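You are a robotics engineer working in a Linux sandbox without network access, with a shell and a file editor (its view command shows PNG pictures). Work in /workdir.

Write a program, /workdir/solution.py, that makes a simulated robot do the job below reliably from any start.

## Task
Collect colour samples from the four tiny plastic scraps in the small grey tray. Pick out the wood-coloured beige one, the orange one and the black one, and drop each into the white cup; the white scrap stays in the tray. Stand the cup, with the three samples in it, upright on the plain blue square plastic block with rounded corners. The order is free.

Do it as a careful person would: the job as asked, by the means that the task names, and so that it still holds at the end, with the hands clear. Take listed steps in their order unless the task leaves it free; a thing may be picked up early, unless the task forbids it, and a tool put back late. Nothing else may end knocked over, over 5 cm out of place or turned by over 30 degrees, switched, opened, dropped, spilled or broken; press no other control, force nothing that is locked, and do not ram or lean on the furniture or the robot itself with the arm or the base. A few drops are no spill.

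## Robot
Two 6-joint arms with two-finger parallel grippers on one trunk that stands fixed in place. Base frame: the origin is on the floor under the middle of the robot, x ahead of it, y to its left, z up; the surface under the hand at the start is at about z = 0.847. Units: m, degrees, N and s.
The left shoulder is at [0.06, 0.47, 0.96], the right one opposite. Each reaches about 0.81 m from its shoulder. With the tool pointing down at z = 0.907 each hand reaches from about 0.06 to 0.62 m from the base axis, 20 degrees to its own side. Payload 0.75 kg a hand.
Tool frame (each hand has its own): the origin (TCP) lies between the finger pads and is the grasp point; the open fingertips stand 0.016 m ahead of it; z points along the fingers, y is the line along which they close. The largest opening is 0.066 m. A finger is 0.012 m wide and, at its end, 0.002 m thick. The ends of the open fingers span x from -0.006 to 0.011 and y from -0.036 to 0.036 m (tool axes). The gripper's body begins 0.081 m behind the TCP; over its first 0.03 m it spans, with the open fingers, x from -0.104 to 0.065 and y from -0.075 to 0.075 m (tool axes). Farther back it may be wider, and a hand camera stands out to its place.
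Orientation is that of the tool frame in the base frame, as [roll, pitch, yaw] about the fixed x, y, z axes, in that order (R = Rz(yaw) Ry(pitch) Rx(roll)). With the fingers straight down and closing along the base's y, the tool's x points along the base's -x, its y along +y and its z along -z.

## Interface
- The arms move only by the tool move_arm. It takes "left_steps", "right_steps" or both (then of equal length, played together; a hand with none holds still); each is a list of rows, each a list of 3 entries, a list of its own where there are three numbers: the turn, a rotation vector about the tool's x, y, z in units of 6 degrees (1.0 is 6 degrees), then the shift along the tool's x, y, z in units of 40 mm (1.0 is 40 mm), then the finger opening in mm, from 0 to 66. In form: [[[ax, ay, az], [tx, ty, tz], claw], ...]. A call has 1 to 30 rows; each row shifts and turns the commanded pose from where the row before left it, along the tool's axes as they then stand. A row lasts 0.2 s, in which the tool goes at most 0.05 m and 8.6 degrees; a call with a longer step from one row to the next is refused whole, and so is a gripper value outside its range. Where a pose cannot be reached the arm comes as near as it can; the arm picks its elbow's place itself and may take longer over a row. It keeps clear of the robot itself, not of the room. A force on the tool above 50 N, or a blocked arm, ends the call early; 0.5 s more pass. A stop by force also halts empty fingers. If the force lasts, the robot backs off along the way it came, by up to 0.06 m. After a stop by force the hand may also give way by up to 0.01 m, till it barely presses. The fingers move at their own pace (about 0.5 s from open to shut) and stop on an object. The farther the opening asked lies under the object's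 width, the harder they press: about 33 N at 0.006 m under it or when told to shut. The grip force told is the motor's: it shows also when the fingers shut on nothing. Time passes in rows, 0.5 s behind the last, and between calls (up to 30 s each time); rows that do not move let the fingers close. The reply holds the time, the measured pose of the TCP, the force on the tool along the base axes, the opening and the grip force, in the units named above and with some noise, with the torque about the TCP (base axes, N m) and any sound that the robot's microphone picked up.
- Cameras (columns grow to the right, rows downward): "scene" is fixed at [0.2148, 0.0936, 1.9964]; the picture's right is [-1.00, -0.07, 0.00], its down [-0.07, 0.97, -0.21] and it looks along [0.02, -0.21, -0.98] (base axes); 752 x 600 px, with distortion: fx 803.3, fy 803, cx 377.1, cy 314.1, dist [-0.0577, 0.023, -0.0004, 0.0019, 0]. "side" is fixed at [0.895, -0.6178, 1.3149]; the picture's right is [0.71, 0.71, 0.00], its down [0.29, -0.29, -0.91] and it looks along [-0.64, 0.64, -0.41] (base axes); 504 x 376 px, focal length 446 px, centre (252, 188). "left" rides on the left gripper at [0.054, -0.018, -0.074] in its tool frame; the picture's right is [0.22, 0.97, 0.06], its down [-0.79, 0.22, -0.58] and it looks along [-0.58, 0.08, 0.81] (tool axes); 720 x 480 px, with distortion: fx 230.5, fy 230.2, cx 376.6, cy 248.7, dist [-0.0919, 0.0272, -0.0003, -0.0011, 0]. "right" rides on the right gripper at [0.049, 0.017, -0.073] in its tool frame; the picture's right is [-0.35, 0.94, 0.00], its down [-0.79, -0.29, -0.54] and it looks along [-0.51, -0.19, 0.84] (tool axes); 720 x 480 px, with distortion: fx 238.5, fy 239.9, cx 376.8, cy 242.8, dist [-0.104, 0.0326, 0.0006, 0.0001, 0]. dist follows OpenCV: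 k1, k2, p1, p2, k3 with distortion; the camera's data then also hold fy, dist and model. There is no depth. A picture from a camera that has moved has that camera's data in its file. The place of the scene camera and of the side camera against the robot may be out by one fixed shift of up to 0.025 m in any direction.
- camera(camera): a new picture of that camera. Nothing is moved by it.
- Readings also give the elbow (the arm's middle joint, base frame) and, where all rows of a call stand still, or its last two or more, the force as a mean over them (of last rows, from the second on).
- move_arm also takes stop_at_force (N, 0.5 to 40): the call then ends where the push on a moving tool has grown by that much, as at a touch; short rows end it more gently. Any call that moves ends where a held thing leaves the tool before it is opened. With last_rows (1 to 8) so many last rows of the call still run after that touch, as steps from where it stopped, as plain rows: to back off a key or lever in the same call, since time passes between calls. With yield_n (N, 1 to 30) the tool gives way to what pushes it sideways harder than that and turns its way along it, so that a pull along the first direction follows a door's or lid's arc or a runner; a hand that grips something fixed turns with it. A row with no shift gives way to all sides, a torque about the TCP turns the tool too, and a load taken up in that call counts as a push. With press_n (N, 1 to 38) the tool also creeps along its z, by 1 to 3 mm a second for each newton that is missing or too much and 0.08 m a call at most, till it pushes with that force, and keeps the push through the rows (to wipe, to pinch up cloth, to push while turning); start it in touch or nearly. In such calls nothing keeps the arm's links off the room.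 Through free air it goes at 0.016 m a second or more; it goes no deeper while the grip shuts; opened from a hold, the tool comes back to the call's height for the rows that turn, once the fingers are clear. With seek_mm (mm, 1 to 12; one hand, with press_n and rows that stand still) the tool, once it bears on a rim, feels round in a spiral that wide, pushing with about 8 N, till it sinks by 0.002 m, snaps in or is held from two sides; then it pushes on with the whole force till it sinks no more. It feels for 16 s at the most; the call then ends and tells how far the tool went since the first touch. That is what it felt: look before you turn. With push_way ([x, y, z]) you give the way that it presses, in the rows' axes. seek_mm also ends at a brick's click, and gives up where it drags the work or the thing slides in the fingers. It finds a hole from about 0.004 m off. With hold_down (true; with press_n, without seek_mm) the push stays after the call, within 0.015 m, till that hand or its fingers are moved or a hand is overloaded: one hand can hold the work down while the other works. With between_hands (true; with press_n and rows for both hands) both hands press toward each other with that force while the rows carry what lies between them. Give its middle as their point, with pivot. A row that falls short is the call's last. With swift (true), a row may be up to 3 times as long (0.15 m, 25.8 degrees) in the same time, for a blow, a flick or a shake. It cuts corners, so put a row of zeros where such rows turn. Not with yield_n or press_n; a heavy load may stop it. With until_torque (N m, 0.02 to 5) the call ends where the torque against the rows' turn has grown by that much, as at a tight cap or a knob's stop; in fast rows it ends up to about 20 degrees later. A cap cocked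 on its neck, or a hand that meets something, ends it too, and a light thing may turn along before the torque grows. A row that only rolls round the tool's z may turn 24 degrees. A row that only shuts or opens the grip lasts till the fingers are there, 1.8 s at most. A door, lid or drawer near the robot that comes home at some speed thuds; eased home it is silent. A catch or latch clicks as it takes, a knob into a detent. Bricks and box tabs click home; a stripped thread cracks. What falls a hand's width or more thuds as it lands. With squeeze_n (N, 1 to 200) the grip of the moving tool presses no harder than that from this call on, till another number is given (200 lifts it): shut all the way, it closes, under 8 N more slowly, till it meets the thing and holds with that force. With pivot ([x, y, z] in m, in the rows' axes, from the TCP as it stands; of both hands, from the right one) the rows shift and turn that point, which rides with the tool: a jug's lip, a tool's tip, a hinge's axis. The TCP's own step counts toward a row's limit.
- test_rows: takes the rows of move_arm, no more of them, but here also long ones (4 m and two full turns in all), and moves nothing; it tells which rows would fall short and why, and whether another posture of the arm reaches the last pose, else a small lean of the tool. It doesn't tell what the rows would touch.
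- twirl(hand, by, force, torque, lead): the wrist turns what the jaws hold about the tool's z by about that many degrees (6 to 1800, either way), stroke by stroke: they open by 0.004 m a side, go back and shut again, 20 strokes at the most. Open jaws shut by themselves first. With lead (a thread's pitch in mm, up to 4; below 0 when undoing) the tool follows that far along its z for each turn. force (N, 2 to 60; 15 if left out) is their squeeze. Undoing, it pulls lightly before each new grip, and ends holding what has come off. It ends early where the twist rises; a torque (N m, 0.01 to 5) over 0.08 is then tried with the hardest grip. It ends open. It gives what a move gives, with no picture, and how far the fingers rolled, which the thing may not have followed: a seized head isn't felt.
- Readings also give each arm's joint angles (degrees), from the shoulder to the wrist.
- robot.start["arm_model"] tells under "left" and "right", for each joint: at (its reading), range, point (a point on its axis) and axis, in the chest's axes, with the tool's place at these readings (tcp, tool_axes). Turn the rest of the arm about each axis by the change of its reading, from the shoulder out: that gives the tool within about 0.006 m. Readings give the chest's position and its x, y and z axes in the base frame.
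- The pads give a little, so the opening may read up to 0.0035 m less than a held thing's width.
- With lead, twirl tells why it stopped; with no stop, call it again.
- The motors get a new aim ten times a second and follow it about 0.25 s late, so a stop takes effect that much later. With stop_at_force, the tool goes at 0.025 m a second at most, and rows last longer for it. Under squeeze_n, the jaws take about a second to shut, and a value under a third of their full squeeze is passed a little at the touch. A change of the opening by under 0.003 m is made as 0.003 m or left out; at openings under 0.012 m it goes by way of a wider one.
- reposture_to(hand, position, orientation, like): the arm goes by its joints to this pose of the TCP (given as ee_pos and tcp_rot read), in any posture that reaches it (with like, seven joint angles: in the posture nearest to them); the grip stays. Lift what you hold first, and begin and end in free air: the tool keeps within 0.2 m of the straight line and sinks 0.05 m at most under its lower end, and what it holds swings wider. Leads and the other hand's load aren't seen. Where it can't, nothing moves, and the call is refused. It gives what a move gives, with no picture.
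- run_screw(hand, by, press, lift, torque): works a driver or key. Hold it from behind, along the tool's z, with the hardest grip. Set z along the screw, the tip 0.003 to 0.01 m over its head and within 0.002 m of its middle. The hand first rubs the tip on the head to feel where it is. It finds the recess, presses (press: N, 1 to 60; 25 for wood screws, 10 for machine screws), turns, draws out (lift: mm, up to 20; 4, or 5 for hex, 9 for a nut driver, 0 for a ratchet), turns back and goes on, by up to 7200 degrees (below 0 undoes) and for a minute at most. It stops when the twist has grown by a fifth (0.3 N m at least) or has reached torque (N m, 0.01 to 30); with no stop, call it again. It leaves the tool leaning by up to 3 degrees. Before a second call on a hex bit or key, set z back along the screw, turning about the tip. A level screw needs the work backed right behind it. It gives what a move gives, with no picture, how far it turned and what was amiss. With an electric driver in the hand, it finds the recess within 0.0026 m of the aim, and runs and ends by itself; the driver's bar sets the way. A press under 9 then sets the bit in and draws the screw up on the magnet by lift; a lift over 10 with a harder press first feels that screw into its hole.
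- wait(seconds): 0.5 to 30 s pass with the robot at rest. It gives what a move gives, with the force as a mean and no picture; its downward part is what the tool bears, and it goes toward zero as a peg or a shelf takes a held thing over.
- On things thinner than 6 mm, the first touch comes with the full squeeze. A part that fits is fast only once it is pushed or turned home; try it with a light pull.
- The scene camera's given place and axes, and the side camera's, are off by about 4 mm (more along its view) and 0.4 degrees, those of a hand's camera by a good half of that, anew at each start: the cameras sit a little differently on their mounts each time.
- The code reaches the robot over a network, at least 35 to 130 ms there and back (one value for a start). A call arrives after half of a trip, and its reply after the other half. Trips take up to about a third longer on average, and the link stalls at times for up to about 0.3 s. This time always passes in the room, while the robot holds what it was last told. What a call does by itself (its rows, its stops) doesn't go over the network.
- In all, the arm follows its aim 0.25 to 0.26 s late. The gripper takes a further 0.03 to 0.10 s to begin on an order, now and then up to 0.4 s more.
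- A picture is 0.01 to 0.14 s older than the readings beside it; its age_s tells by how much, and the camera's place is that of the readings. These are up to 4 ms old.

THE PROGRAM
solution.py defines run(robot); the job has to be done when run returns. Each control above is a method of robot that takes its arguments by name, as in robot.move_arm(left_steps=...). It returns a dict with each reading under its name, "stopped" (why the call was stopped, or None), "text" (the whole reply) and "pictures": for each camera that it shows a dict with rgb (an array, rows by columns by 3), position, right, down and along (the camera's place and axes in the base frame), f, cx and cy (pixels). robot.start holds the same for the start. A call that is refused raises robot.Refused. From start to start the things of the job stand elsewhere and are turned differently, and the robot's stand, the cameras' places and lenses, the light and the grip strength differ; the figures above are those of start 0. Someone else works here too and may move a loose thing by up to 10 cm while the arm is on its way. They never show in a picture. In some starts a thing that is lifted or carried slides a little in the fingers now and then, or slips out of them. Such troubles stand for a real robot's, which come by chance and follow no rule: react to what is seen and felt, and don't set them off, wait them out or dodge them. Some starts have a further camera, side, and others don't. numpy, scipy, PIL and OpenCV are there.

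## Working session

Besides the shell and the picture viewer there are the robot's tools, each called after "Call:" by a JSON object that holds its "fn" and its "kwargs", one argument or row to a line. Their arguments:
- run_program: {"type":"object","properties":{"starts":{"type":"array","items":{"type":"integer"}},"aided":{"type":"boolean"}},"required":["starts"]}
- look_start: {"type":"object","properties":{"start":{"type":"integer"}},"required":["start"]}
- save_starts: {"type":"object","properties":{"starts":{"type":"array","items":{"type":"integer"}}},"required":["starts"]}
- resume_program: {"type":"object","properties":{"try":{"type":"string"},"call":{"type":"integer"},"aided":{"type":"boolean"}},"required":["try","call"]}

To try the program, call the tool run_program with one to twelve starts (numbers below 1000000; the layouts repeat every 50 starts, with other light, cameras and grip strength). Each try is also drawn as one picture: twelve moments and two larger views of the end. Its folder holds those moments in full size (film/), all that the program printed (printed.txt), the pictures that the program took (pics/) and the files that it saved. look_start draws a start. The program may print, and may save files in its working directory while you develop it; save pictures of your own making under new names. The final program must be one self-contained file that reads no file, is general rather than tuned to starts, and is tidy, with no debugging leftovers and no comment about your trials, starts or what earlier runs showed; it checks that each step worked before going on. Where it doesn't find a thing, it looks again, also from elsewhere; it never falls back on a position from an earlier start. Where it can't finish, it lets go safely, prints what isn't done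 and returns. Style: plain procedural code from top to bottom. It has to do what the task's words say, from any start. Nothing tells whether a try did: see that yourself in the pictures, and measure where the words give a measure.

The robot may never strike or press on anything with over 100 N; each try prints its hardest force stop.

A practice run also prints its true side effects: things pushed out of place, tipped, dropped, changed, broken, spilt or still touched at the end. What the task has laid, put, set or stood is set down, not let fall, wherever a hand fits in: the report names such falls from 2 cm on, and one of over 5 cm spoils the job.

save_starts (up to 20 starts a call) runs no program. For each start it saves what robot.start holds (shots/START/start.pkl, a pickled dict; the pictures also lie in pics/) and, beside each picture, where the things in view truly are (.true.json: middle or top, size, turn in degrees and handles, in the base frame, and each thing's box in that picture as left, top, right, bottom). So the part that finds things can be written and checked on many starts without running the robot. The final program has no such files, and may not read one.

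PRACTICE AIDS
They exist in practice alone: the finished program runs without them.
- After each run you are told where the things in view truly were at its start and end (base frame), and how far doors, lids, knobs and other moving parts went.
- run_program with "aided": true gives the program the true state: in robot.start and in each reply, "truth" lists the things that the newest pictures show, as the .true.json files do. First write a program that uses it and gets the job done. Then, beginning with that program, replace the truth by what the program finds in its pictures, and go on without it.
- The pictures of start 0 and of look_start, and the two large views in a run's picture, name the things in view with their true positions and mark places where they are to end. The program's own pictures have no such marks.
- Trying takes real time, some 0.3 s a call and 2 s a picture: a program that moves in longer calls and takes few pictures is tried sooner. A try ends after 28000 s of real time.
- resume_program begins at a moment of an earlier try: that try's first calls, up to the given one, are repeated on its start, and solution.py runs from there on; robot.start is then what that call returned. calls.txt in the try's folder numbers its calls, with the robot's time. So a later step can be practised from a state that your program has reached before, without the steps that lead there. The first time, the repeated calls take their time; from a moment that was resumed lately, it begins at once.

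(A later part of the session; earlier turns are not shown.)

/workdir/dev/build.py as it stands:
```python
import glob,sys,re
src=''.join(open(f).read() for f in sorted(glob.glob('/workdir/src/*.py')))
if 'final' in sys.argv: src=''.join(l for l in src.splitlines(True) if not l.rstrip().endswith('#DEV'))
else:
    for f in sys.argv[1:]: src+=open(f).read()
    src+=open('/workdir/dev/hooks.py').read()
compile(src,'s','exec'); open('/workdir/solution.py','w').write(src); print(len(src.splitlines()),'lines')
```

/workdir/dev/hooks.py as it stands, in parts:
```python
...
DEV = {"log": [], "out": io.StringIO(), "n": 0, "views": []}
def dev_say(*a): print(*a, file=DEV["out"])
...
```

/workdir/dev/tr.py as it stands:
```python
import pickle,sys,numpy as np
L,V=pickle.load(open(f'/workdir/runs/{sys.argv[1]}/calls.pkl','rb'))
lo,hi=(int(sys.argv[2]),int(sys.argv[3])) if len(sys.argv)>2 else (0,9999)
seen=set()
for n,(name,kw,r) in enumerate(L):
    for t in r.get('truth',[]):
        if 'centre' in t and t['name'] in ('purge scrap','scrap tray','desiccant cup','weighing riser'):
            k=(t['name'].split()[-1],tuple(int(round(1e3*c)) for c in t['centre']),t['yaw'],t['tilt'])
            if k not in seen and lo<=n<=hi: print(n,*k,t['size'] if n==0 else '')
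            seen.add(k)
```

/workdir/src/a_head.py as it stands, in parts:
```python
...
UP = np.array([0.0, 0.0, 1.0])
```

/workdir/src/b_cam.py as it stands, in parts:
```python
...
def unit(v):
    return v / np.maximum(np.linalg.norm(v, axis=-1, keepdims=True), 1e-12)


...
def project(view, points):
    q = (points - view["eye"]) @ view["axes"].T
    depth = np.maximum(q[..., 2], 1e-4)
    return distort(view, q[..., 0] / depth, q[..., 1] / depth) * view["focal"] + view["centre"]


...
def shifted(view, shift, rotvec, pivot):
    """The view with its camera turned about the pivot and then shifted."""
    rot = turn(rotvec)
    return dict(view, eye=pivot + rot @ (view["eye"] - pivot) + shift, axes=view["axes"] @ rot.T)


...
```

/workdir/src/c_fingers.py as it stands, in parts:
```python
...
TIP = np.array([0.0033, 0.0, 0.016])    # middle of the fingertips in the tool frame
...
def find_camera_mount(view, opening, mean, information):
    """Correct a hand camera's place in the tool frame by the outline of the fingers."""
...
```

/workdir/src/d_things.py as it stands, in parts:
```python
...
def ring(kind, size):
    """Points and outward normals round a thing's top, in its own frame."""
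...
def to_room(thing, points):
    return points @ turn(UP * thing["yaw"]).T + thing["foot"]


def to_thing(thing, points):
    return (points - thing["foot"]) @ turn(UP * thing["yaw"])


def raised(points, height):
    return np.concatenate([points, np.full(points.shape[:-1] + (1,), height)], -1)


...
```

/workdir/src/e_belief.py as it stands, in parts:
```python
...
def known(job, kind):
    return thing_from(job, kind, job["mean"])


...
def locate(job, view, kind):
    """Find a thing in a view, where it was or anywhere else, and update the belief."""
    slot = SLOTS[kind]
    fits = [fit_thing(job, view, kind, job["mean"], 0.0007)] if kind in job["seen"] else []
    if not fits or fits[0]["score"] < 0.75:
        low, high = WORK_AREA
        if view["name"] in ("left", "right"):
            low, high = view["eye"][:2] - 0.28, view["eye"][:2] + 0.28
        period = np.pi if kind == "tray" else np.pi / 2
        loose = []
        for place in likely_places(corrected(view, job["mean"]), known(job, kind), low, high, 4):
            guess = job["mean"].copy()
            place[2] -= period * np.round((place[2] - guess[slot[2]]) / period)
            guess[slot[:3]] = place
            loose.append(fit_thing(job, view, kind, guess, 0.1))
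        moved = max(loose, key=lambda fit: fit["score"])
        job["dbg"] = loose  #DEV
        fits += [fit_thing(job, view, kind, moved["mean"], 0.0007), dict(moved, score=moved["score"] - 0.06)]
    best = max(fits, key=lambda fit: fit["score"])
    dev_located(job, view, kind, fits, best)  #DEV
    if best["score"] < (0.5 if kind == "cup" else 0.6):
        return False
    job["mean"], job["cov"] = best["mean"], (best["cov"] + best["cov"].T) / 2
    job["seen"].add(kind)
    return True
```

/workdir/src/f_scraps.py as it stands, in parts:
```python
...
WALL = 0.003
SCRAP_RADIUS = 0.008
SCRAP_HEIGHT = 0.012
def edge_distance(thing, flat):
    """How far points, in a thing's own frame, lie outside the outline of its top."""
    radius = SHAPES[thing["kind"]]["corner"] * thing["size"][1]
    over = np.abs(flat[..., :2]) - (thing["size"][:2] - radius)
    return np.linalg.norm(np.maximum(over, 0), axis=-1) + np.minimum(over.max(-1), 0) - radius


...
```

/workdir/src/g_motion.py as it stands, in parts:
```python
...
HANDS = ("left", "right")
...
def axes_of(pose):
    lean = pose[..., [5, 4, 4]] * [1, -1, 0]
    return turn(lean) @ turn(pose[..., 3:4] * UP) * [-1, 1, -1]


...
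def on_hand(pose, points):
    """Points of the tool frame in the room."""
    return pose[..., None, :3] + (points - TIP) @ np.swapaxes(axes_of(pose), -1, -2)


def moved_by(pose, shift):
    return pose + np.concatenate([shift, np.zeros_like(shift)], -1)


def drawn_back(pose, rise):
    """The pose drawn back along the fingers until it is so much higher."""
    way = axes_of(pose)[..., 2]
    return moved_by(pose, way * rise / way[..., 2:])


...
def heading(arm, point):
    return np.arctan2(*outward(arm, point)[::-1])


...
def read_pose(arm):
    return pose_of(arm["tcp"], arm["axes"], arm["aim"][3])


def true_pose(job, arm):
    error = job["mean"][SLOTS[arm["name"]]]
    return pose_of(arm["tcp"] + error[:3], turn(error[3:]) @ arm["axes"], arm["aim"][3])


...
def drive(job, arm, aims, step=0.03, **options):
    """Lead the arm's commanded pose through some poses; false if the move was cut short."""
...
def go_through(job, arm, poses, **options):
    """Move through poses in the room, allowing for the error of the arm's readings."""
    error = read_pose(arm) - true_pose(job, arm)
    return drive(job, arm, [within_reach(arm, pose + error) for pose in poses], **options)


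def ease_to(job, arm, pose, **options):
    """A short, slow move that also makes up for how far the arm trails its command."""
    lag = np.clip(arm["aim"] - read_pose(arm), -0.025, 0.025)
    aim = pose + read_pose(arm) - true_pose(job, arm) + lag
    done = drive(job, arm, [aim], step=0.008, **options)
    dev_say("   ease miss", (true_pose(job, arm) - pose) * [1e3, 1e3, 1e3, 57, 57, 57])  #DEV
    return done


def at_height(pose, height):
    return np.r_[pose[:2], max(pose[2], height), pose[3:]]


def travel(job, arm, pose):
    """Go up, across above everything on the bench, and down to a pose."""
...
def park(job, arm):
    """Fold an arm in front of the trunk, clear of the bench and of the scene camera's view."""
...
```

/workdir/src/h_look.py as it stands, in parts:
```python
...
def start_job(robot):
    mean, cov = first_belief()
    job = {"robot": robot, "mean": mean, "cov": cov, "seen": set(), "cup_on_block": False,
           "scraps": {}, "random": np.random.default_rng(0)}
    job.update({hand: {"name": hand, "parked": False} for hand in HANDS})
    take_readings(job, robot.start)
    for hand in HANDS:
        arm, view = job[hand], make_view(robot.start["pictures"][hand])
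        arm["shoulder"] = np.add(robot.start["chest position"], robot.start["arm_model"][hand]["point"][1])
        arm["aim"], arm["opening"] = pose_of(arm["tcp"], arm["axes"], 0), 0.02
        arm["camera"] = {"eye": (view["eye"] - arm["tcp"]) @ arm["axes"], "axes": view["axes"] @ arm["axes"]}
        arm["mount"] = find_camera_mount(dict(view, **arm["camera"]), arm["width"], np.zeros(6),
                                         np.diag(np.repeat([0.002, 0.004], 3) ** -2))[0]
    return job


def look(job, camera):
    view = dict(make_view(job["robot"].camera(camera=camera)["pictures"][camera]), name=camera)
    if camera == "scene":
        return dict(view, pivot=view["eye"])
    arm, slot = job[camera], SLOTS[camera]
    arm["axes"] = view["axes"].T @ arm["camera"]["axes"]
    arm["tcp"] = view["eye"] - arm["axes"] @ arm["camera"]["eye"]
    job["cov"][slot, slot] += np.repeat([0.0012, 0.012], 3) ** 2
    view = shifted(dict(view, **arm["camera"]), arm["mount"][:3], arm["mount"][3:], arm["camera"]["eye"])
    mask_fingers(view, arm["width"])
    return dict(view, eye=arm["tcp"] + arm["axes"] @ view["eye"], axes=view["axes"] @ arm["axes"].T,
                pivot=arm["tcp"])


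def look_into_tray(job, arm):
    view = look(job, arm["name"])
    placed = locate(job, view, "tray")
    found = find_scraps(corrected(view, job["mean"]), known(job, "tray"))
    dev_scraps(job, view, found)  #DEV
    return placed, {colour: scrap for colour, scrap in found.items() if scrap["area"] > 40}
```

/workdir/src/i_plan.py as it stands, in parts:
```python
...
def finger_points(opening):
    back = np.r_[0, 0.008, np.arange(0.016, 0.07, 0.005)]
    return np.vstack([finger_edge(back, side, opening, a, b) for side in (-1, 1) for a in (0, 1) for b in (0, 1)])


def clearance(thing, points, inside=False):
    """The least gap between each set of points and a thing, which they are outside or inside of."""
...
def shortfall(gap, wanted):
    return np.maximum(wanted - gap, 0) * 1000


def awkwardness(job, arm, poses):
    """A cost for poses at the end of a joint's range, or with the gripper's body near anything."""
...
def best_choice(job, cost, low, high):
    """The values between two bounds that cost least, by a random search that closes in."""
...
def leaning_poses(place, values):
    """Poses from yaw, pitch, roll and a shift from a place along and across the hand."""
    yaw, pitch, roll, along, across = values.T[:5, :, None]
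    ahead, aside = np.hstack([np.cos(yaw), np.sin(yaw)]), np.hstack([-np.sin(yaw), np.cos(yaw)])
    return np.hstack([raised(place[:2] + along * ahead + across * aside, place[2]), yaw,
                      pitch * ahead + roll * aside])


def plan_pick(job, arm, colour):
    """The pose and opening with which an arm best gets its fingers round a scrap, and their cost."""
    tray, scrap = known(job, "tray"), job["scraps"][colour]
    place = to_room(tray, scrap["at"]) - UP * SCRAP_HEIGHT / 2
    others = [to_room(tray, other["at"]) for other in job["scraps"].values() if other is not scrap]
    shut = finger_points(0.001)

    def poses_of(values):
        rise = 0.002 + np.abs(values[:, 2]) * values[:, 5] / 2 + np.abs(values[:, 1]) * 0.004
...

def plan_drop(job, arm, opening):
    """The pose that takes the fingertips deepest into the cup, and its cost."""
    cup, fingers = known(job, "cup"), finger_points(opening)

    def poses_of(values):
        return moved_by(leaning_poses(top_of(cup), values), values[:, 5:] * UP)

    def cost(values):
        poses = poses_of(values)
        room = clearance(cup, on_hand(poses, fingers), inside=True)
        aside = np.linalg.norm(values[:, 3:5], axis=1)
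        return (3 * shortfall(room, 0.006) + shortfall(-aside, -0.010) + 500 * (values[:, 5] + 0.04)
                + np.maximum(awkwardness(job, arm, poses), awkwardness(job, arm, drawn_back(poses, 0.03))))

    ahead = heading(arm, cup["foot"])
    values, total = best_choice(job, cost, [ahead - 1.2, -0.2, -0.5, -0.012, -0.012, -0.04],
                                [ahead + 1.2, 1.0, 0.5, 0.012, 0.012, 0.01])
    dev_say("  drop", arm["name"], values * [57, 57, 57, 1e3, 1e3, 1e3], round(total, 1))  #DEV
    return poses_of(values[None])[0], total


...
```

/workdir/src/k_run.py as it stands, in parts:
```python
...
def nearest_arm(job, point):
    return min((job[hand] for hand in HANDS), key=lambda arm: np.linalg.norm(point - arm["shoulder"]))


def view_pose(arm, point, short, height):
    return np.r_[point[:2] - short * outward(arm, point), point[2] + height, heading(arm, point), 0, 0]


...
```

View /workdir/view/m.png

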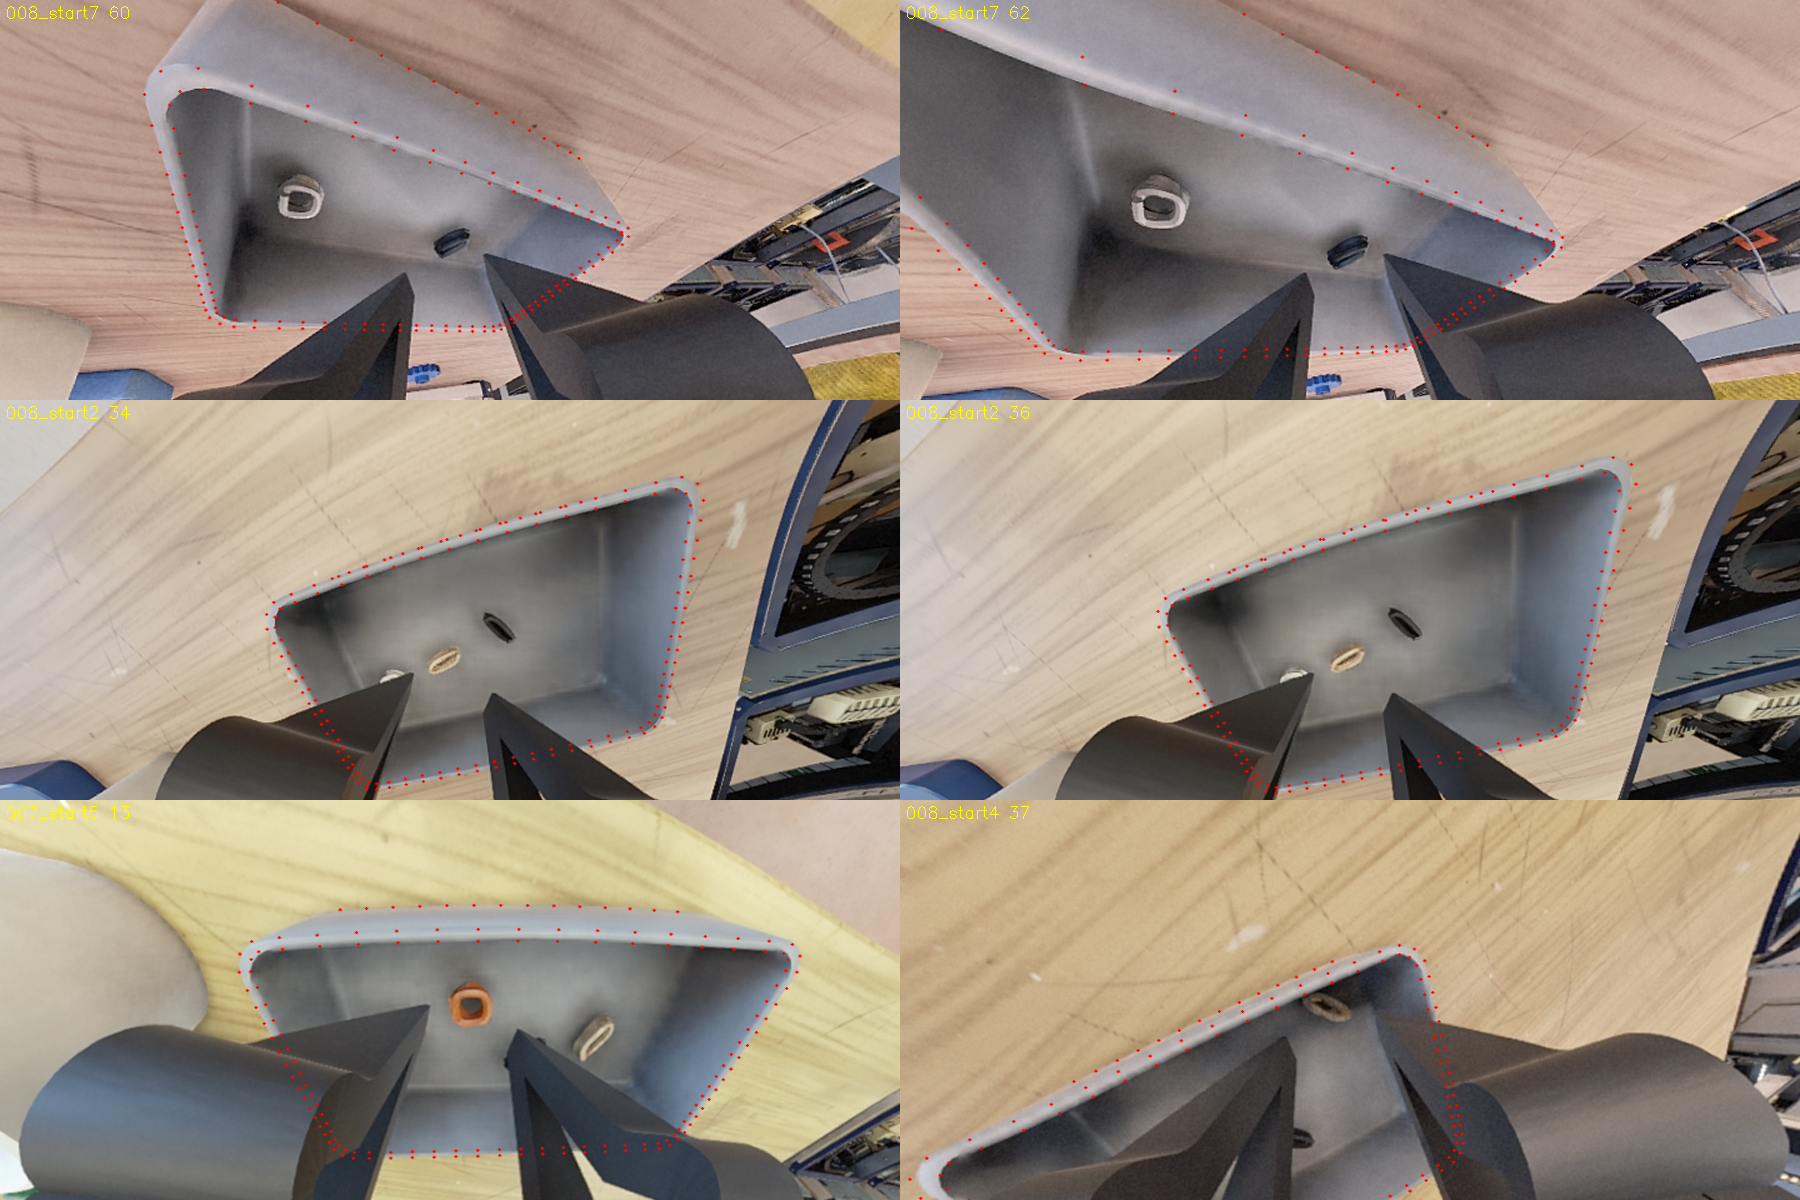

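```bash
cd /workdir && python3 - <<'EOF'
p='src/i_plan.py'; s=open(p).read()
a=s.index('def plan_pick'); b=s.index('def plan_drop')
s=s[:a]+'''def plan_look(job, arm, points, floor):
    """A pose from which the hand's camera looks straight down on some points, past the fingers."""
    centre, camera, now = points.mean(0), arm["camera"], true_pose(job, arm)

    def poses_of(values):
        return moved_by(leaning_poses(np.r_[centre[:2], floor], values), values[:, 5:] * UP)

    def cost(values):
        poses = poses_of(values)
        seen = (points - poses[:, None, :3]) @ axes_of(poses) + TIP
        pixels, sight = project(camera, seen), seen - camera["eye"]
        margin = np.minimum(pixels, 2 * camera["centre"] - pixels).min((1, 2))
        past_fingers = (sight[..., 0] / np.maximum(sight[..., 2], 0.01)).min(1) + 0.45
        eye = on_hand(poses, camera["eye"][None])[:, 0] - centre
        return (np.clip(25 - margin, 0, 200) / 5 + np.clip(-30 * past_fingers, 0, 30) + 30 * eye[:, 2]
                + 60 * (eye[:, :2] ** 2).sum(1) / eye[:, 2] ** 2 + 4 * (values[:, 1:3] ** 2).sum(1)
                + 0.3 * np.abs(values[:, 0] - now[3]) + awkwardness(job, arm, poses))

    ahead = heading(arm, centre)
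    values, total = best_choice(job, cost, [ahead - 2.6, -0.8, -0.6, -0.1, -0.1, 0],
                                [ahead + 2.6, 0.8, 0.6, 0.1, 0.1, 0.06])
    dev_say("  look", arm["name"], values * [57, 57, 57, 1e3, 1e3, 1e3], round(total, 1))  #DEV
    return poses_of(values[None])[0], total


def plan_pick(job, arm, colour):
    """The pose and opening with which an arm best gets its fingers round a scrap, and their cost."""
    tray, scrap = known(job, "tray"), job["scraps"][colour]
    place = to_room(tray, scrap["at"]) - UP * SCRAP_HEIGHT / 2
    others = [to_room(tray, other["at"]) for other in job["scraps"].values() if other is not scrap]
    shut = finger_points(0.001)

    def poses_of(values):
        poses = leaning_poses(place, values)
        rise = 0.002 + np.abs(values[:, 2]) * values[:, 5] / 2 + np.abs(values[:, 1]) * 0.003
        return moved_by(poses, np.column_stack([0.003 * poses[:, 4:], rise]))

    def cost(values):
        yaw, pitch, roll, along, across, opening = values.T
        poses = poses_of(values)
        fingers = on_hand(poses, shut + np.sign(shut) * [0, 0.5, 0] * opening[:, None, None])
        room = np.minimum(clearance(tray, fingers, inside=True), clearance(known(job, "cup"), fingers) - 0.004)
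        total = shortfall(room, 0.005) ** 2 * 0.3
        for other in others:
            gap = np.maximum(np.linalg.norm(fingers[..., :2] - other[:2], axis=-1) - SCRAP_RADIUS,
                             fingers[..., 2] - other[2] - SCRAP_HEIGHT / 2).min(-1)
            total += shortfall(gap, 0.004) ** 2 * 0.25
        play = opening / 2 * np.cos(roll) - SCRAP_RADIUS - np.abs(across) - 0.003 * np.abs(roll)
        total += shortfall(play, 0.006) ** 2 * 0.5 + 12 * pitch ** 2 + 90 * roll ** 2 + (along / 0.0016) ** 2
        return total + np.maximum(awkwardness(job, arm, poses), awkwardness(job, arm, drawn_back(poses, 0.04)))

    ahead = heading(arm, place)
    values, total = best_choice(job, cost, [ahead - 2.6, -0.7, -0.35, -0.005, -0.004, 0.02],
                                [ahead + 2.6, 0.7, 0.35, 0.005, 0.004, 0.031])
    dev_say("  plan", arm["name"], colour, values * [57, 57, 57, 1e3, 1e3, 1e3], round(total, 1))  #DEV
    return poses_of(values[None])[0], values[5], total


def plan_touch(job, arm, top):
    """A pose with the shut fingertips on a point in the tray, clear of its walls, and its cost."""
    tray, fingers = known(job, "tray"), finger_points(0)

    def cost(values):
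        poses = leaning_poses(top, values)
        room = clearance(tray, on_hand(poses, fingers), inside=True)
        return (0.3 * shortfall(room, 0.004) ** 2 + 15 * (values[:, 1:3] ** 2).sum(1)
                + ((values[:, 3:] / 0.0015) ** 2).sum(1)
                + np.maximum(awkwardness(job, arm, poses), awkwardness(job, arm, drawn_back(poses, 0.04))))

    ahead = heading(arm, top)
    values, total = best_choice(job, cost, [ahead - 2.6, -0.7, -0.6, -0.004, -0.004],
                                [ahead + 2.6, 0.7, 0.6, 0.004, 0.004])
    dev_say("  touch", arm["name"], values * [57, 57, 57, 1e3, 1e3], round(total, 1))  #DEV
    return leaning_poses(top, values[None])[0], total


'''+s[b:]
open(p,'w').write(s)
p='src/h_look.py'; s=open(p).read()
s=s.replace('''        arm["camera"] = {"eye": (view["eye"] - arm["tcp"]) @ arm["axes"], "axes": view["axes"] @ arm["axes"]}
        arm["mount"] = find_camera_mount(dict(view, **arm["camera"]), arm''','''        arm["camera"] = dict(view, eye=(view["eye"] - arm["tcp"]) @ arm["axes"], axes=view["axes"] @ arm["axes"])
        arm["mount"] = find_camera_mount(arm["camera"], arm''')
s=s.replace('''shifted(dict(view, **arm["camera"]), arm["mount"][:3], arm["mount"][3:], arm["camera"]["eye"])''','''dict(view, eye=arm["camera"]["eye"], axes=arm["camera"]["axes"])
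    view = shifted(view, arm["mount"][:3], arm["mount"][3:], view["eye"])''')
open(p,'w').write(s)
p='src/g_motion.py'; s=open(p).read()
a=s.index('def ease_to'); b=s.index('def at_height')
s=s[:a]+'''def ease_to(job, arm, pose, slack=0.002):
    """Come down slowly to a pose nearby, making up for how far the arm trails its command."""
    for _ in range(4):
        lead = np.clip(arm["aim"] - read_pose(arm), [-0.009, -0.009, -0.013, -0.02, -0.02, -0.02],
                       [0.009, 0.009, 0.02, 0.02, 0.02, 0.02])
        if not drive(job, arm, [pose + read_pose(arm) - true_pose(job, arm) + lead], step=0.008):
            return False
        miss = true_pose(job, arm)[:3] - pose[:3]
        dev_say("   ease miss", miss * 1e3)  #DEV
        if miss[2] < slack and np.linalg.norm(miss[:2]) < slack + 0.001:
            return True
    return False


'''+s[b:]
open(p,'w').write(s)
p='src/e_belief.py'; s=open(p).read()
s=s.replace('''    if best["score"] < (0.5 if kind == "cup" else 0.6):
''','''    unmoved = kind in job["seen"] and np.abs(best["mean"] - job["mean"])[slot[:2]].max() < 0.005
    if best["score"] < (0.42 if unmoved else 0.5 if kind == "cup" else 0.6):
''')
open(p,'w').write(s)
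EOF
cat > dev/x_drag.py <<'EOF'
def run(robot):
    job = start_job(robot)
    for hand in HANDS: park(job, job[hand])
    view = look(job, "scene")
    for kind in ("block", "cup", "tray"): locate(job, view, kind)
    tray = known(job, "tray")
    arm = nearest_arm(job, tray["foot"])
    travel(job, arm, view_pose(arm, tray["foot"], 0.07, 0.13))
    look_into_tray(job, arm)
    for colour, press in (("orange", 0.002), ("black", 0.005), ("beige", 0.0035), (None, 0)):
        tray = known(job, "tray")
        travel(job, arm, plan_look(job, arm, to_room(tray, raised(ring("tray", tray["size"])[0][::2], tray["size"][2])), tray["foot"][2] + 0.11)[0])
        job["scraps"] = look_into_tray(job, arm)[1]
        if colour not in job["scraps"]: continue
        at = job["scraps"][colour]["at"] + UP * SCRAP_HEIGHT / 2
        for hand in HANDS: plan_pick(job, job[hand], colour)
        place = to_room(known(job, "tray"), at)
        plans = {hand: plan_touch(job, job[hand], place) for hand in HANDS}
        arm = job[min(HANDS, key=lambda hand: plans[hand][1])]
        pose, arm["opening"] = plans[arm["name"]][0], 0
        travel(job, arm, drawn_back(pose, 0.055))
        for rise in (0.035, 0.012, 0):
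            look_into_tray(job, arm)
            goal = moved_by(pose, to_room(known(job, "tray"), at) - place)
            ease_to(job, arm, drawn_back(goal, rise), 0.002 + rise / 5)
        way = raised(unit(known(job, "tray")["foot"][:2] - goal[:2]), 0)
        look(job, arm["name"])
        drive(job, arm, [moved_by(arm["aim"], -UP * press)], step=0.001)
        look(job, arm["name"])
        for k in range(2):
            drive(job, arm, [moved_by(arm["aim"], way * 0.012)], step=0.003)
            look(job, arm["name"])
        go_through(job, arm, [moved_by(true_pose(job, arm), UP * 0.07)])
EOF
python3 dev/build.py dev/x_drag.py
```

```text
1011 lines
```

Call:
{"fn": "run_program", "kwargs": {
  "starts": [18,4],
  "aided": true
}}

```text
start 18: the program ran to its end; ended at 69 s after 62 calls; force stops 0; side effects: none; picture: runs/009_start18/film.png
truly, at the start (base frame, m): purge scrap middle [0.365, -0.018, 0.86], turned -162.0 degrees; desiccant cup middle [0.421, -0.266, 0.886], turned -37.0 degrees; purge scrap middle [0.361, 0.05, 0.86], turned -149.0 degrees; purge scrap middle [0.393, -0.016, 0.86], turned -57.0 degrees; weighing riser top [0.291, -0.476, 0.88], turned -162.0 degrees; weighing riser middle [0.291, -0.476, 0.865], turned -158.0 degrees; printed clip middle [0.497, -0.52, 0.858], turned 69.0 degrees; filament spool middle [0.531, 0.777, 0.993], turned -38.0 degrees; sanding block middle [0.607, -0.444, 0.865], turned -22.0 degrees; purge scrap middle [0.375, -0.063, 0.86], turned -104.0 degrees; nail brush middle [0.618, -0.23, 0.867], turned -157.0 degrees; printed gear middle [0.599, 0.201, 0.858], turned -53.0 degrees; sponge middle [0.568, -0.134, 0.866]; scrap tray middle [0.377, -0.016, 0.873], turned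 -104.0 degrees
truly, at the end (base frame, m): purge scrap middle [0.366, -0.035, 0.86], turned -162.0 degrees; desiccant cup middle [0.421, -0.266, 0.886], turned -37.0 degrees; purge scrap middle [0.362, 0.031, 0.86], turned -151.0 degrees; purge scrap middle [0.393, -0.033, 0.86], turned -56.0 degrees; weighing riser top [0.291, -0.476, 0.88], turned -162.0 degrees; scrap tray middle [0.378, -0.033, 0.873], turned -104.0 degrees; purge scrap middle [0.376, -0.08, 0.86], turned -104.0 degrees; sponge middle [0.568, -0.134, 0.866]; printed bracket middle [0.622, -0.017, 0.87], turned -48.0 degrees; printed gear middle [0.609, 0.065, 0.858], turned -99.0 degrees; nail brush middle [0.618, -0.23, 0.867], turned -157.0 degrees; printed gear middle [0.599, 0.201, 0.858], turned -53.0 degrees; printed bracket middle [0.765, -0.145, 0.87], turned -31.0 degrees; printed clip middle [0.764, -0.233, 0.858], turned 50.0 degrees

start 4: the program ran to its end; ended at 61 s after 63 calls; force stops 0; side effects: none; picture: runs/009_start4/film.png
truly, at the start (base frame, m): purge scrap middle [0.34, 0.117, 0.864], turned -14.0 degrees; desiccant cup middle [0.362, -0.226, 0.892], turned 87.0 degrees; purge scrap middle [0.352, 0.084, 0.864], turned 23.0 degrees; purge scrap middle [0.375, 0.069, 0.864], turned 169.0 degrees; weighing riser top [0.489, -0.394, 0.885], turned 5.0 degrees; weighing riser middle [0.489, -0.394, 0.87], turned 9.0 degrees; sanding block middle [0.612, -0.304, 0.869], turned -27.0 degrees; purge scrap middle [0.357, 0.024, 0.864], turned -104.0 degrees; scrap tray middle [0.358, 0.068, 0.878], turned -104.0 degrees
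truly, at the end (base frame, m): purge scrap middle [0.347, 0.098, 0.864], turned -13.0 degrees; desiccant cup middle [0.362, -0.226, 0.892], turned 87.0 degrees; purge scrap middle [0.35, 0.045, 0.864], turned 28.0 degrees; purge scrap middle [0.364, 0.052, 0.864], turned 169.0 degrees; weighing riser top [0.489, -0.394, 0.885], turned 5.0 degrees; scrap tray middle [0.365, 0.05, 0.878], turned -104.0 degrees; purge scrap middle [0.364, 0.006, 0.864], turned -104.0 degrees; printed bracket middle [0.553, 0.053, 0.874], turned -63.0 degrees; printed gear middle [0.597, 0.156, 0.862], turned -5.0 degrees; sponge middle [0.615, -0.05, 0.87]; printed gear middle [0.577, 0.265, 0.862], turned -105.0 degrees; printed bracket middle [0.73, -0.012, 0.874], turned -12.0 degrees; nail brush middle [0.666, -0.19, 0.871], turned -129.0 degrees; printed clip middle [0.747, -0.096, 0.862], turned 23.0 degrees; sanding block middle [0.612, -0.304, 0.869], turned -27.0 degrees
```

```bash
cd /workdir && for s in 18 4; do grep -E -B2 "drive<|plan|touch|look| run<run" runs/009_start$s/dev.txt | grep -v -E "sees|^--|ease_to" | cut -c1-130; python3 dev/tr.py 009_start$s 1 99 | tr '\n' ';'; echo; done
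```

```text
  5   scraps ora a0 (-0.0 -0.4) bei a63 (-10.4 13.5) whi a14 (-44.2 -13.8) bla a68 (2.2 -18.2)
  look right [-5.4 -5.  18.1 26.1 15.1 34.4] 7.1
  7   scraps ora a134 (60.2 32.5) bei a99 (-4.6 11.1) whi a60 (-46.3 -11.4) bla a85 (4.1 -16.3)
  plan left orange [-97.5   1.3 -17.5   2.1   2.6  28.2] 61.4
  plan right orange [118.6  33.3   0.   -3.9   0.1  20.7] 46.8
  touch left [-103.2   -6.6  -10.     0.4    1. ] 4.7
  touch right [-17.2  -9.9  14.7   0.4  -0.6] 2.3
   ease miss [-0.5  0.2  0.3]
 17 t23 r run<run<<module> [361, 56, 15, -18, -5, 17] lag [ 2.5 -2.1  3.5] F [-4, -6, 4] w0.0 g16 
 19 t25 r run<run<<module> [362, 52, 15, -17, -5, 18] lag [-0.1  5.1  3.1] F [14, 22, 11] w0.0 g15 
 21 t26 r run<run<<module> [364, 40, 15, -17, -5, 18] lag [-0.9  4.9  3.2] F [13, 20, 11] w0.0 g16 
 23 t27 r go_through<run<run [365, 37, 63, -17, -6, 16] lag [  1.6  -3.1 -22.2] F [-8, -8, -8] w0.0 g16 
  look right [-8.4 -7.1 17.4 30.3  1.7 49. ] 7.4
 25   scraps ora a131 (60.4 30.6) bei a91 (-4.1 11.2) whi a47 (-44.1 -10.8) bla a82 (4.7 -16.0)
  plan left black [-20.6   5.3  -0.1   0.1  -0.5  29.5] 0.3
  plan right black [-10.3   1.2  -0.2  -0.1   1.4  31. ] 0.3
  touch left [-53.3   5.1  -0.2   0.    0. ] 0.1
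  touch right [53.5  0.9  0.1  0.1 -0.1] 0.0
   ease miss [-1.  -0.2 -0.4]
 35 t41 r run<run<<module> [395, -9, 15, 54, 1, 1] lag [ 0.6 -1.4  0.6] F [-2, -4, 3] w0.0 g16 
 37 t42 r run<run<<module> [388, -10, 13, 54, 1, 1] lag [ 6.  -1.7 -1.9] F [17, 21, 11] w0.0 g16 
 39 t44 r run<run<<module> [376, -11, 13, 54, 1, 1] lag [ 5.3 -2.3 -1.9] F [16, 20, 9] w0.0 g16 
 41 t45 r go_through<run<run [373, -13, 65, 54, 0, -1] lag [ -2.3  -2.7 -18.1] F [-6, -8, -7] w0.0 g16 
  look right [-7.8 -6.8 20.9 33.6 16.6 38.8] 7.2
 43   scraps ora a151 (60.3 31.4) bei a106 (-4.2 10.9) whi a39 (-44.6 -11.8) bla a87 (5.0 -15.8)
  plan left beige [-38.3   0.4  -0.1   0.   -1.1  30.9] 0.1
  plan right beige [ 8.4 -0.1 -0.  -0.   0.4 28.8] 0.3
  touch left [-57.9   0.4  -0.1  -0.1   0.1] 0.0
  touch right [57.1  0.3  0.4 -0.  -0. ] 0.0
   ease miss [-0.7  0.1 -1.6]
 54 t60 r run<run<<module> [347, -19, 14, 58, 0, 0] lag [ 1.9 -0.8  4.1] F [4, 6, 8] w0.0 g16 
 56 t62 r run<run<<module> [355, -18, 14, 58, 0, 0] lag [-1.8 -1.   3.8] F [-14, -18, 2] w0.0 g16 
 58 t64 r run<run<<module> [368, -16, 14, 58, 0, 0] lag [-1.   0.   4.1] F [-14, -18, 0] w0.0 g16 
 60 t65 r go_through<run<run [369, -19, 63, 58, -2, -2] lag [  0.4  -2.8 -21.1] F [-3, -5, -8] w0.0 g15 
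  look right [-5.6 -6.2 13.7 30.5 12.4 37.9] 6.9
19 scrap (364, -20, 860) -162.0 0 ;19 scrap (360, 47, 861) -149.0 11 ;19 scrap (392, -18, 860) -56.0 0 ;19 tray (376, -18, 873) -104.0 0 ;19 scrap (375, -65, 860) -104.0 0 ;21 scrap (366, -32, 860) -162.0 0 ;21 scrap (362, 34, 861) -148.0 12 ;21 scrap (393, -30, 860) -57.0 0 ;21 tray (377, -30, 873) -104.0 0 ;21 scrap (376, -76, 860) -104.0 0 ;23 scrap (365, -36, 860) -162.0 0 ;23 scrap (362, 30, 860) -151.0 0 ;23 scrap (393, -33, 860) -56.0 0 ;23 tray (377, -34, 873) -104.0 0 ;23 scrap (376, -80, 860) -104.0 0 ;37 scrap (359, -36, 860) -162.0 0 ;37 scrap (356, 30, 860) -151.0 0 ;37 scrap (387, -34, 860) -56.0 1 ;37 tray (371, -34, 873) -104.0 0 ;37 scrap (370, -81, 860) -104.0 0 ;39 scrap (347, -37, 860) -162.0 0 ;39 scrap (344, 29, 860) -151.0 0 ;39 scrap (374, -35, 860) -56.0 1 ;39 tray (359, -35, 873) -104.0 0 ;39 scrap (358, -82, 860) -104.0 0 ;41 scrap (345, -38, 860) -162.0 0 ;41 scrap (342, 27, 860) -151.0 0 ;41 scrap (372, -36, 860) -56.0 0 ;41 tray (357, -37, 873) -104.0 0 ;41 scrap (355, -83, 860) -104.0 0 ;54 scrap (342, 28, 860) -151.0 0 ;54 tray (357, -36, 873) -104.0 0 ;56 scrap (353, -37, 860) -162.0 0 ;56 scrap (350, 29, 860) -151.0 0 ;56 scrap (380, -34, 860) -56.0 0 ;56 tray (365, -35, 873) -104.0 0 ;56 scrap (363, -81, 860) -104.0 0 ;58 scrap (366, -34, 860) -162.0 0 ;58 scrap (362, 31, 860) -151.0 0 ;58 scrap (393, -32, 860) -56.0 0 ;58 tray (377, -33, 873) -104.0 0 ;58 scrap (376, -79, 860) -104.0 0 ;60 scrap (366, -35, 860) -162.0 0 ;60 tray (378, -33, 873) -104.0 0 ;
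  5   scraps ora a24 (21.1 9.9) bei a82 (46.5 28.4) whi a0 (-0.2 -0.3) bla a96 (8.5 -16.4)
  look left [-27.7  -2.4 -21.1  38.1 -21.3  11.3] 5.8
  7   scraps ora a152 (14.6 10.1) bei a170 (43.5 29.2) whi a43 (-43.2 -11.0) bla a121 (4.6 -17.0)
  plan left orange [-40.8  -0.9   0.2  -0.    0.8  29.8] 0.1
  plan right orange [120.7  22.2  -3.7  -0.   -0.7  30.5] 2.5
  touch left [-52.9   0.4  -0.4  -0.    0.1] 0.0
  touch right [36.3 12.4  7.3 -0.2  0. ] 1.1
   ease miss [ 0.4 -0.2 -1.6]
 18 t24 l run<run<<module> [354, 85, 13, -53, 0, -1] lag [2.  0.2 2.1] F [4, -6, 8] w0.0 g19 
 20 t25 l run<run<<module> [360, 76, 13, -53, 0, -1] lag [3.  3.1 2.2] F [-11, 16, 2] w0.0 g20 
 22 t26 l run<run<<module> [363, 66, 13, -53, 0, -1] lag [2.6 3.8 2.2] F [-12, 18, 2] w0.0 g20 
 24 t28 l go_through<run<run [361, 69, 60, -53, -2, 2] lag [ -1.9   3.1 -23.2] F [-2, 2, -8] w0.0 g20 
  look left [-27.7   0.3  -4.8  36.    4.7  33.7] 6.0
 26   scraps ora a150 (-1.7 -3.2) bei a159 (43.5 29.5) whi a56 (-44.2 -11.7) bla a90 (6.8 -19.4)
  plan left black [-185.5   -0.5   -0.1    0.     1.    30.2] 0.7
  plan right black [11.6 20.7  0.7 -0.1  0.5 30.9] 2.0
  touch left [-35.4   2.3   1.2   0.   -0.1] 0.1
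  touch right [61.1 14.5 -0.6  0.   0. ] 1.0
   ease miss [-1.4  1.2 -2.7]
 37 t40 l run<run<<module> [380, 70, 13, -36, 2, 0] lag [0.7 1.  3.3] F [-4, 5, 6] w0.0 g20 
 39 t41 l run<run<<module> [375, 69, 13, -36, 3, -1] lag [8.1 1.1 3.3] F [15, -15, 11] w0.0 g20 
 41 t43 l run<run<<module> [363, 69, 13, -35, 3, -1] lag [8.2 1.3 3.6] F [13, -14, 12] w0.0 g20 
 43 t44 l go_through<run<run [360, 71, 60, -35, 1, 2] lag [ -2.8   2.3 -22.5] F [-3, 2, -8] w0.0 g20 
  look left [-29.5  -2.3 -14.6  32.8  -9.5  21.9] 5.8
 45   scraps ora a152 (-8.7 13.6) bei a162 (43.1 29.6) whi a60 (-43.5 -10.8) bla a81 (3.1 -1.1)
  plan left beige [-16.9 -10.6  15.    0.1  -0.   26. ] 13.1
  plan right beige [-9.4  2.7 19.9  2.1 -0.5 27.9] 21.9
  touch left [-14.2  -5.7  -0.2   0.1  -0.2] 0.4
  touch right [-6.1 -2.1 22.6  0.7  1. ] 3.5
   ease miss [ 1.  -1.1  1.2]
 55 t54 l run<run<<module> [342, 116, 14, -14, -6, 1] lag [2.9 0.7 3. ] F [1, -1, 5] w0.0 g20 
 57 t56 l run<run<<module> [346, 108, 13, -14, -6, 1] lag [2.8 3.9 2.6] F [-12, 15, 4] w0.0 g20 
 59 t58 l run<run<<module> [350, 97, 13, -14, -6, 1] lag [3.  3.9 2.6] F [-11, 16, 3] w0.0 g20 
 61 t59 l go_through<run<run [348, 101, 62, -14, -7, 3] lag [ -1.5   3.4 -21.1] F [-2, 2, -8] w0.0 g20 
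  look left [-24.5  -1.8   0.5  33.5  17.6  11.9] 5.3
20 scrap (357, 76, 864) 23.0 0 ;22 scrap (361, 65, 864) 23.0 0 ;22 scrap (376, 68, 864) 169.0 0 ;24 scrap (360, 65, 864) 23.0 0 ;37 scrap (377, 68, 864) 169.0 0 ;39 scrap (357, 65, 864) 24.0 0 ;39 scrap (373, 67, 864) 170.0 2 ;40 scrap (372, 67, 864) 170.0 2 ;41 scrap (346, 63, 864) 26.0 0 ;41 scrap (361, 66, 864) 170.0 2 ;43 scrap (343, 62, 864) 28.0 0 ;43 scrap (357, 69, 864) 170.0 0 ;57 scrap (343, 110, 865) -14.0 6 ;57 scrap (346, 56, 864) 28.0 0 ;57 scrap (360, 63, 864) 170.0 0 ;57 tray (361, 61, 878) -104.0 0 ;57 scrap (360, 17, 864) -104.0 0 ;58 scrap (343, 109, 865) -14.0 6 ;59 scrap (348, 98, 865) -14.0 6 ;59 scrap (350, 45, 864) 27.0 0 ;59 scrap (364, 52, 864) 169.0 0 ;59 tray (365, 50, 878) -104.0 0 ;59 scrap (364, 6, 864) -104.0 0 ;61 scrap (347, 98, 864) -13.0 0 ;61 scrap (350, 45, 864) 28.0 0 ;
```

```bash
cd /workdir && python3 - <<'EOF'
p='src/i_plan.py'; s=open(p).read()
a=s.index('def plan_touch'); b=s.index('def plan_drop')
s=s[:a]+'''def lower_finger(poses):
    """The direction in which the lower finger moves as the hand opens."""
    closing = axes_of(poses)[..., 1]
    return -closing * np.sign(closing[..., 2:])


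def plan_freeing(job, arm, colour):
    """A pose with the shut fingertips on a scrap, the lower one away from the walls, and its cost."""
    tray, fingers = known(job, "tray"), finger_points(0)
    top = to_room(tray, job["scraps"][colour]["at"]) + UP * SCRAP_HEIGHT / 2

    def cost(values):
        poses = leaning_poses(top, values)
        room = clearance(tray, on_hand(poses, fingers), inside=True)
        room_after = -edge_distance(tray, to_thing(tray, top + 0.02 * lower_finger(poses))) - WALL - SCRAP_RADIUS
        return (0.3 * shortfall(room, 0.004) ** 2 + 0.1 * shortfall(room_after, 0.007) ** 2
                + 15 * (values[:, 1:3] ** 2).sum(1) + shortfall(np.abs(values[:, 2]), 0.2)
                + ((values[:, 3:] / 0.0012) ** 2).sum(1)
                + np.maximum(awkwardness(job, arm, poses), awkwardness(job, arm, drawn_back(poses, 0.04))))

    ahead = heading(arm, top)
    values, total = best_choice(job, cost, [ahead - 2.6, -0.7, -0.6, -0.003, -0.003],
                                [ahead + 2.6, 0.7, 0.6, 0.003, 0.003])
    dev_say("  free", arm["name"], values * [57, 57, 57, 1e3, 1e3], round(total, 1))  #DEV
    return leaning_poses(top, values[None])[0], total


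'''+s[b:]
open(p,'w').write(s)
p='dev/x_drag.py'; s=open(p).read()
s=s.replace('plan_touch(job, job[hand], place)','plan_freeing(job, job[hand], colour)')
s=s.replace('(("orange", 0.002), ("black", 0.005), ("beige", 0.0035), (None, 0))','(("orange", 0.003), (None, 0))')
s=s.replace('''        if colour not in job["scraps"]: continue
''','''        if colour is None: continue
        colour = max(("orange", "beige", "black"), key=lambda c: (np.abs(job["scraps"][c]["at"]) - tray["size"])[:2].min())
''')
a=s.index('        for k in range(2)'); b=s.index('        go_through(job, arm, [moved_by(true')
s=s[:a]+'''        way = lower_finger(goal) * [1, 1, -1]
        for k in range(4):
            arm["opening"] += 0.007
            drive(job, arm, [moved_by(arm["aim"], way * 0.0035)])
            look(job, arm["name"])
'''+s[b:]
open(p,'w').write(s)
EOF
python3 dev/build.py dev/x_drag.py
```

```text
1023 lines
```

Call:
{"fn": "run_program", "kwargs": {
  "starts": [18,68,4],
  "aided": true
}}

```text
start 18: the program ran to its end; ended at 34 s after 30 calls; force stops 0; side effects: none; picture: runs/010_start18/film.png
truly, at the start (base frame, m): purge scrap middle [0.365, -0.018, 0.86], turned -162.0 degrees; desiccant cup middle [0.421, -0.266, 0.886], turned -37.0 degrees; purge scrap middle [0.361, 0.05, 0.86], turned -149.0 degrees; purge scrap middle [0.393, -0.016, 0.86], turned -57.0 degrees; weighing riser top [0.291, -0.476, 0.88], turned -162.0 degrees; weighing riser middle [0.291, -0.476, 0.865], turned -158.0 degrees; printed clip middle [0.497, -0.52, 0.858], turned 69.0 degrees; filament spool middle [0.531, 0.777, 0.993], turned -38.0 degrees; sanding block middle [0.607, -0.444, 0.865], turned -22.0 degrees; purge scrap middle [0.375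, -0.063, 0.86], turned -104.0 degrees; nail brush middle [0.618, -0.23, 0.867], turned -157.0 degrees; printed gear middle [0.599, 0.201, 0.858], turned -53.0 degrees; sponge middle [0.568, -0.134, 0.866]; scrap tray middle [0.377, -0.016, 0.873], turned -104.0 degrees
truly, at the end (base frame, m): purge scrap middle [0.366, -0.02, 0.86], turned -157.0 degrees; desiccant cup middle [0.421, -0.266, 0.886], turned -37.0 degrees; purge scrap middle [0.358, 0.037, 0.86], turned -146.0 degrees; purge scrap middle [0.393, -0.014, 0.86], turned -50.0 degrees; weighing riser top [0.291, -0.476, 0.88], turned -162.0 degrees; scrap tray middle [0.378, -0.014, 0.873], turned -99.0 degrees; purge scrap middle [0.384, -0.063, 0.86], turned -99.0 degrees; printed bracket middle [0.622, -0.017, 0.87], turned -48.0 degrees; sponge middle [0.568, -0.134, 0.866]; printed gear middle [0.609, 0.065, 0.858], turned -99.0 degrees; printed gear middle [0.599, 0.201, 0.858], turned -53.0 degrees; nail brush middle [0.618, -0.23, 0.867], turned -157.0 degrees; printed bracket middle [0.765, -0.145, 0.87], turned -31.0 degrees; printed clip middle [0.764, -0.233, 0.858], turned 50.0 degrees

start 68: the program ran to its end; ended at 32 s after 29 calls; force stops 0; side effects: none; picture: runs/010_start68/film.png
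truly, at the start (base frame, m): purge scrap middle [0.365, -0.018, 0.86], turned -162.0 degrees; desiccant cup middle [0.421, -0.266, 0.886], turned -37.0 degrees; purge scrap middle [0.361, 0.05, 0.86], turned -149.0 degrees; purge scrap middle [0.393, -0.016, 0.86], turned -57.0 degrees; weighing riser top [0.291, -0.476, 0.88], turned -162.0 degrees; weighing riser middle [0.291, -0.476, 0.865], turned -158.0 degrees; printed clip middle [0.497, -0.52, 0.858], turned 69.0 degrees; filament spool middle [0.531, 0.777, 0.993], turned -38.0 degrees; sanding block middle [0.607, -0.444, 0.865], turned -22.0 degrees; nail brush middle [0.618, -0.23, 0.867], turned -157.0 degrees; job card middle [0.532, -0.688, 0.86], turned -88.0 degrees; printed gear middle [0.599, 0.201, 0.858], turned -53.0 degrees; pad of job cards middle [0.535, -0.685, 0.855], turned -90.0 degrees; sponge middle [0.568, -0.134, 0.866]; purge scrap middle [0.375, -0.063, 0.86], turned -104.0 degrees
truly, at the end (base frame, m): purge scrap middle [0.366, -0.018, 0.86], turned -157.0 degrees; desiccant cup middle [0.421, -0.266, 0.886], turned -37.0 degrees; purge scrap middle [0.357, 0.039, 0.861], turned 180.0 degrees; purge scrap middle [0.393, -0.015, 0.86], turned -51.0 degrees; weighing riser top [0.291, -0.476, 0.88], turned -162.0 degrees; scrap tray middle [0.382, -0.012, 0.873], turned -97.0 degrees; purge scrap middle [0.377, -0.063, 0.86], turned -100.0 degrees; sponge middle [0.568, -0.134, 0.866]; printed bracket middle [0.622, -0.017, 0.87], turned -48.0 degrees; printed gear middle [0.609, 0.065, 0.858], turned -99.0 degrees; nail brush middle [0.618, -0.23, 0.867], turned -157.0 degrees; printed gear middle [0.599, 0.201, 0.858], turned -53.0 degrees; printed bracket middle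 [0.765, -0.145, 0.87], turned -31.0 degrees; printed clip middle [0.764, -0.233, 0.858], turned 50.0 degrees

start 4: the program ran to its end; ended at 33 s after 29 calls; force stops 0; side effects: none; picture: runs/010_start4/film.png
truly, at the start (base frame, m): purge scrap middle [0.34, 0.117, 0.864], turned -14.0 degrees; desiccant cup middle [0.362, -0.226, 0.892], turned 87.0 degrees; purge scrap middle [0.352, 0.084, 0.864], turned 23.0 degrees; purge scrap middle [0.375, 0.069, 0.864], turned 169.0 degrees; weighing riser top [0.489, -0.394, 0.885], turned 5.0 degrees; weighing riser middle [0.489, -0.394, 0.87], turned 9.0 degrees; sanding block middle [0.612, -0.304, 0.869], turned -27.0 degrees; purge scrap middle [0.357, 0.024, 0.864], turned -104.0 degrees; scrap tray middle [0.358, 0.068, 0.878], turned -104.0 degrees
truly, at the end (base frame, m): purge scrap middle [0.338, 0.118, 0.864], turned -13.0 degrees; desiccant cup middle [0.362, -0.226, 0.892], turned 87.0 degrees; purge scrap middle [0.35, 0.085, 0.864], turned 25.0 degrees; purge scrap middle [0.374, 0.07, 0.864], turned 171.0 degrees; weighing riser top [0.489, -0.394, 0.885], turned 5.0 degrees; scrap tray middle [0.356, 0.069, 0.878], turned -102.0 degrees; purge scrap middle [0.357, 0.025, 0.864], turned -102.0 degrees; printed bracket middle [0.553, 0.053, 0.874], turned -63.0 degrees; printed gear middle [0.597, 0.156, 0.862], turned -5.0 degrees; sponge middle [0.615, -0.05, 0.87]; printed gear middle [0.577, 0.265, 0.862], turned -105.0 degrees; printed bracket middle [0.73, -0.012, 0.874], turned -12.0 degrees; nail brush middle [0.666, -0.19, 0.871], turned -129.0 degrees; printed clip middle [0.747, -0.096, 0.862], turned 23.0 degrees; sanding block middle [0.612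, -0.304, 0.869], turned -27.0 degrees
```

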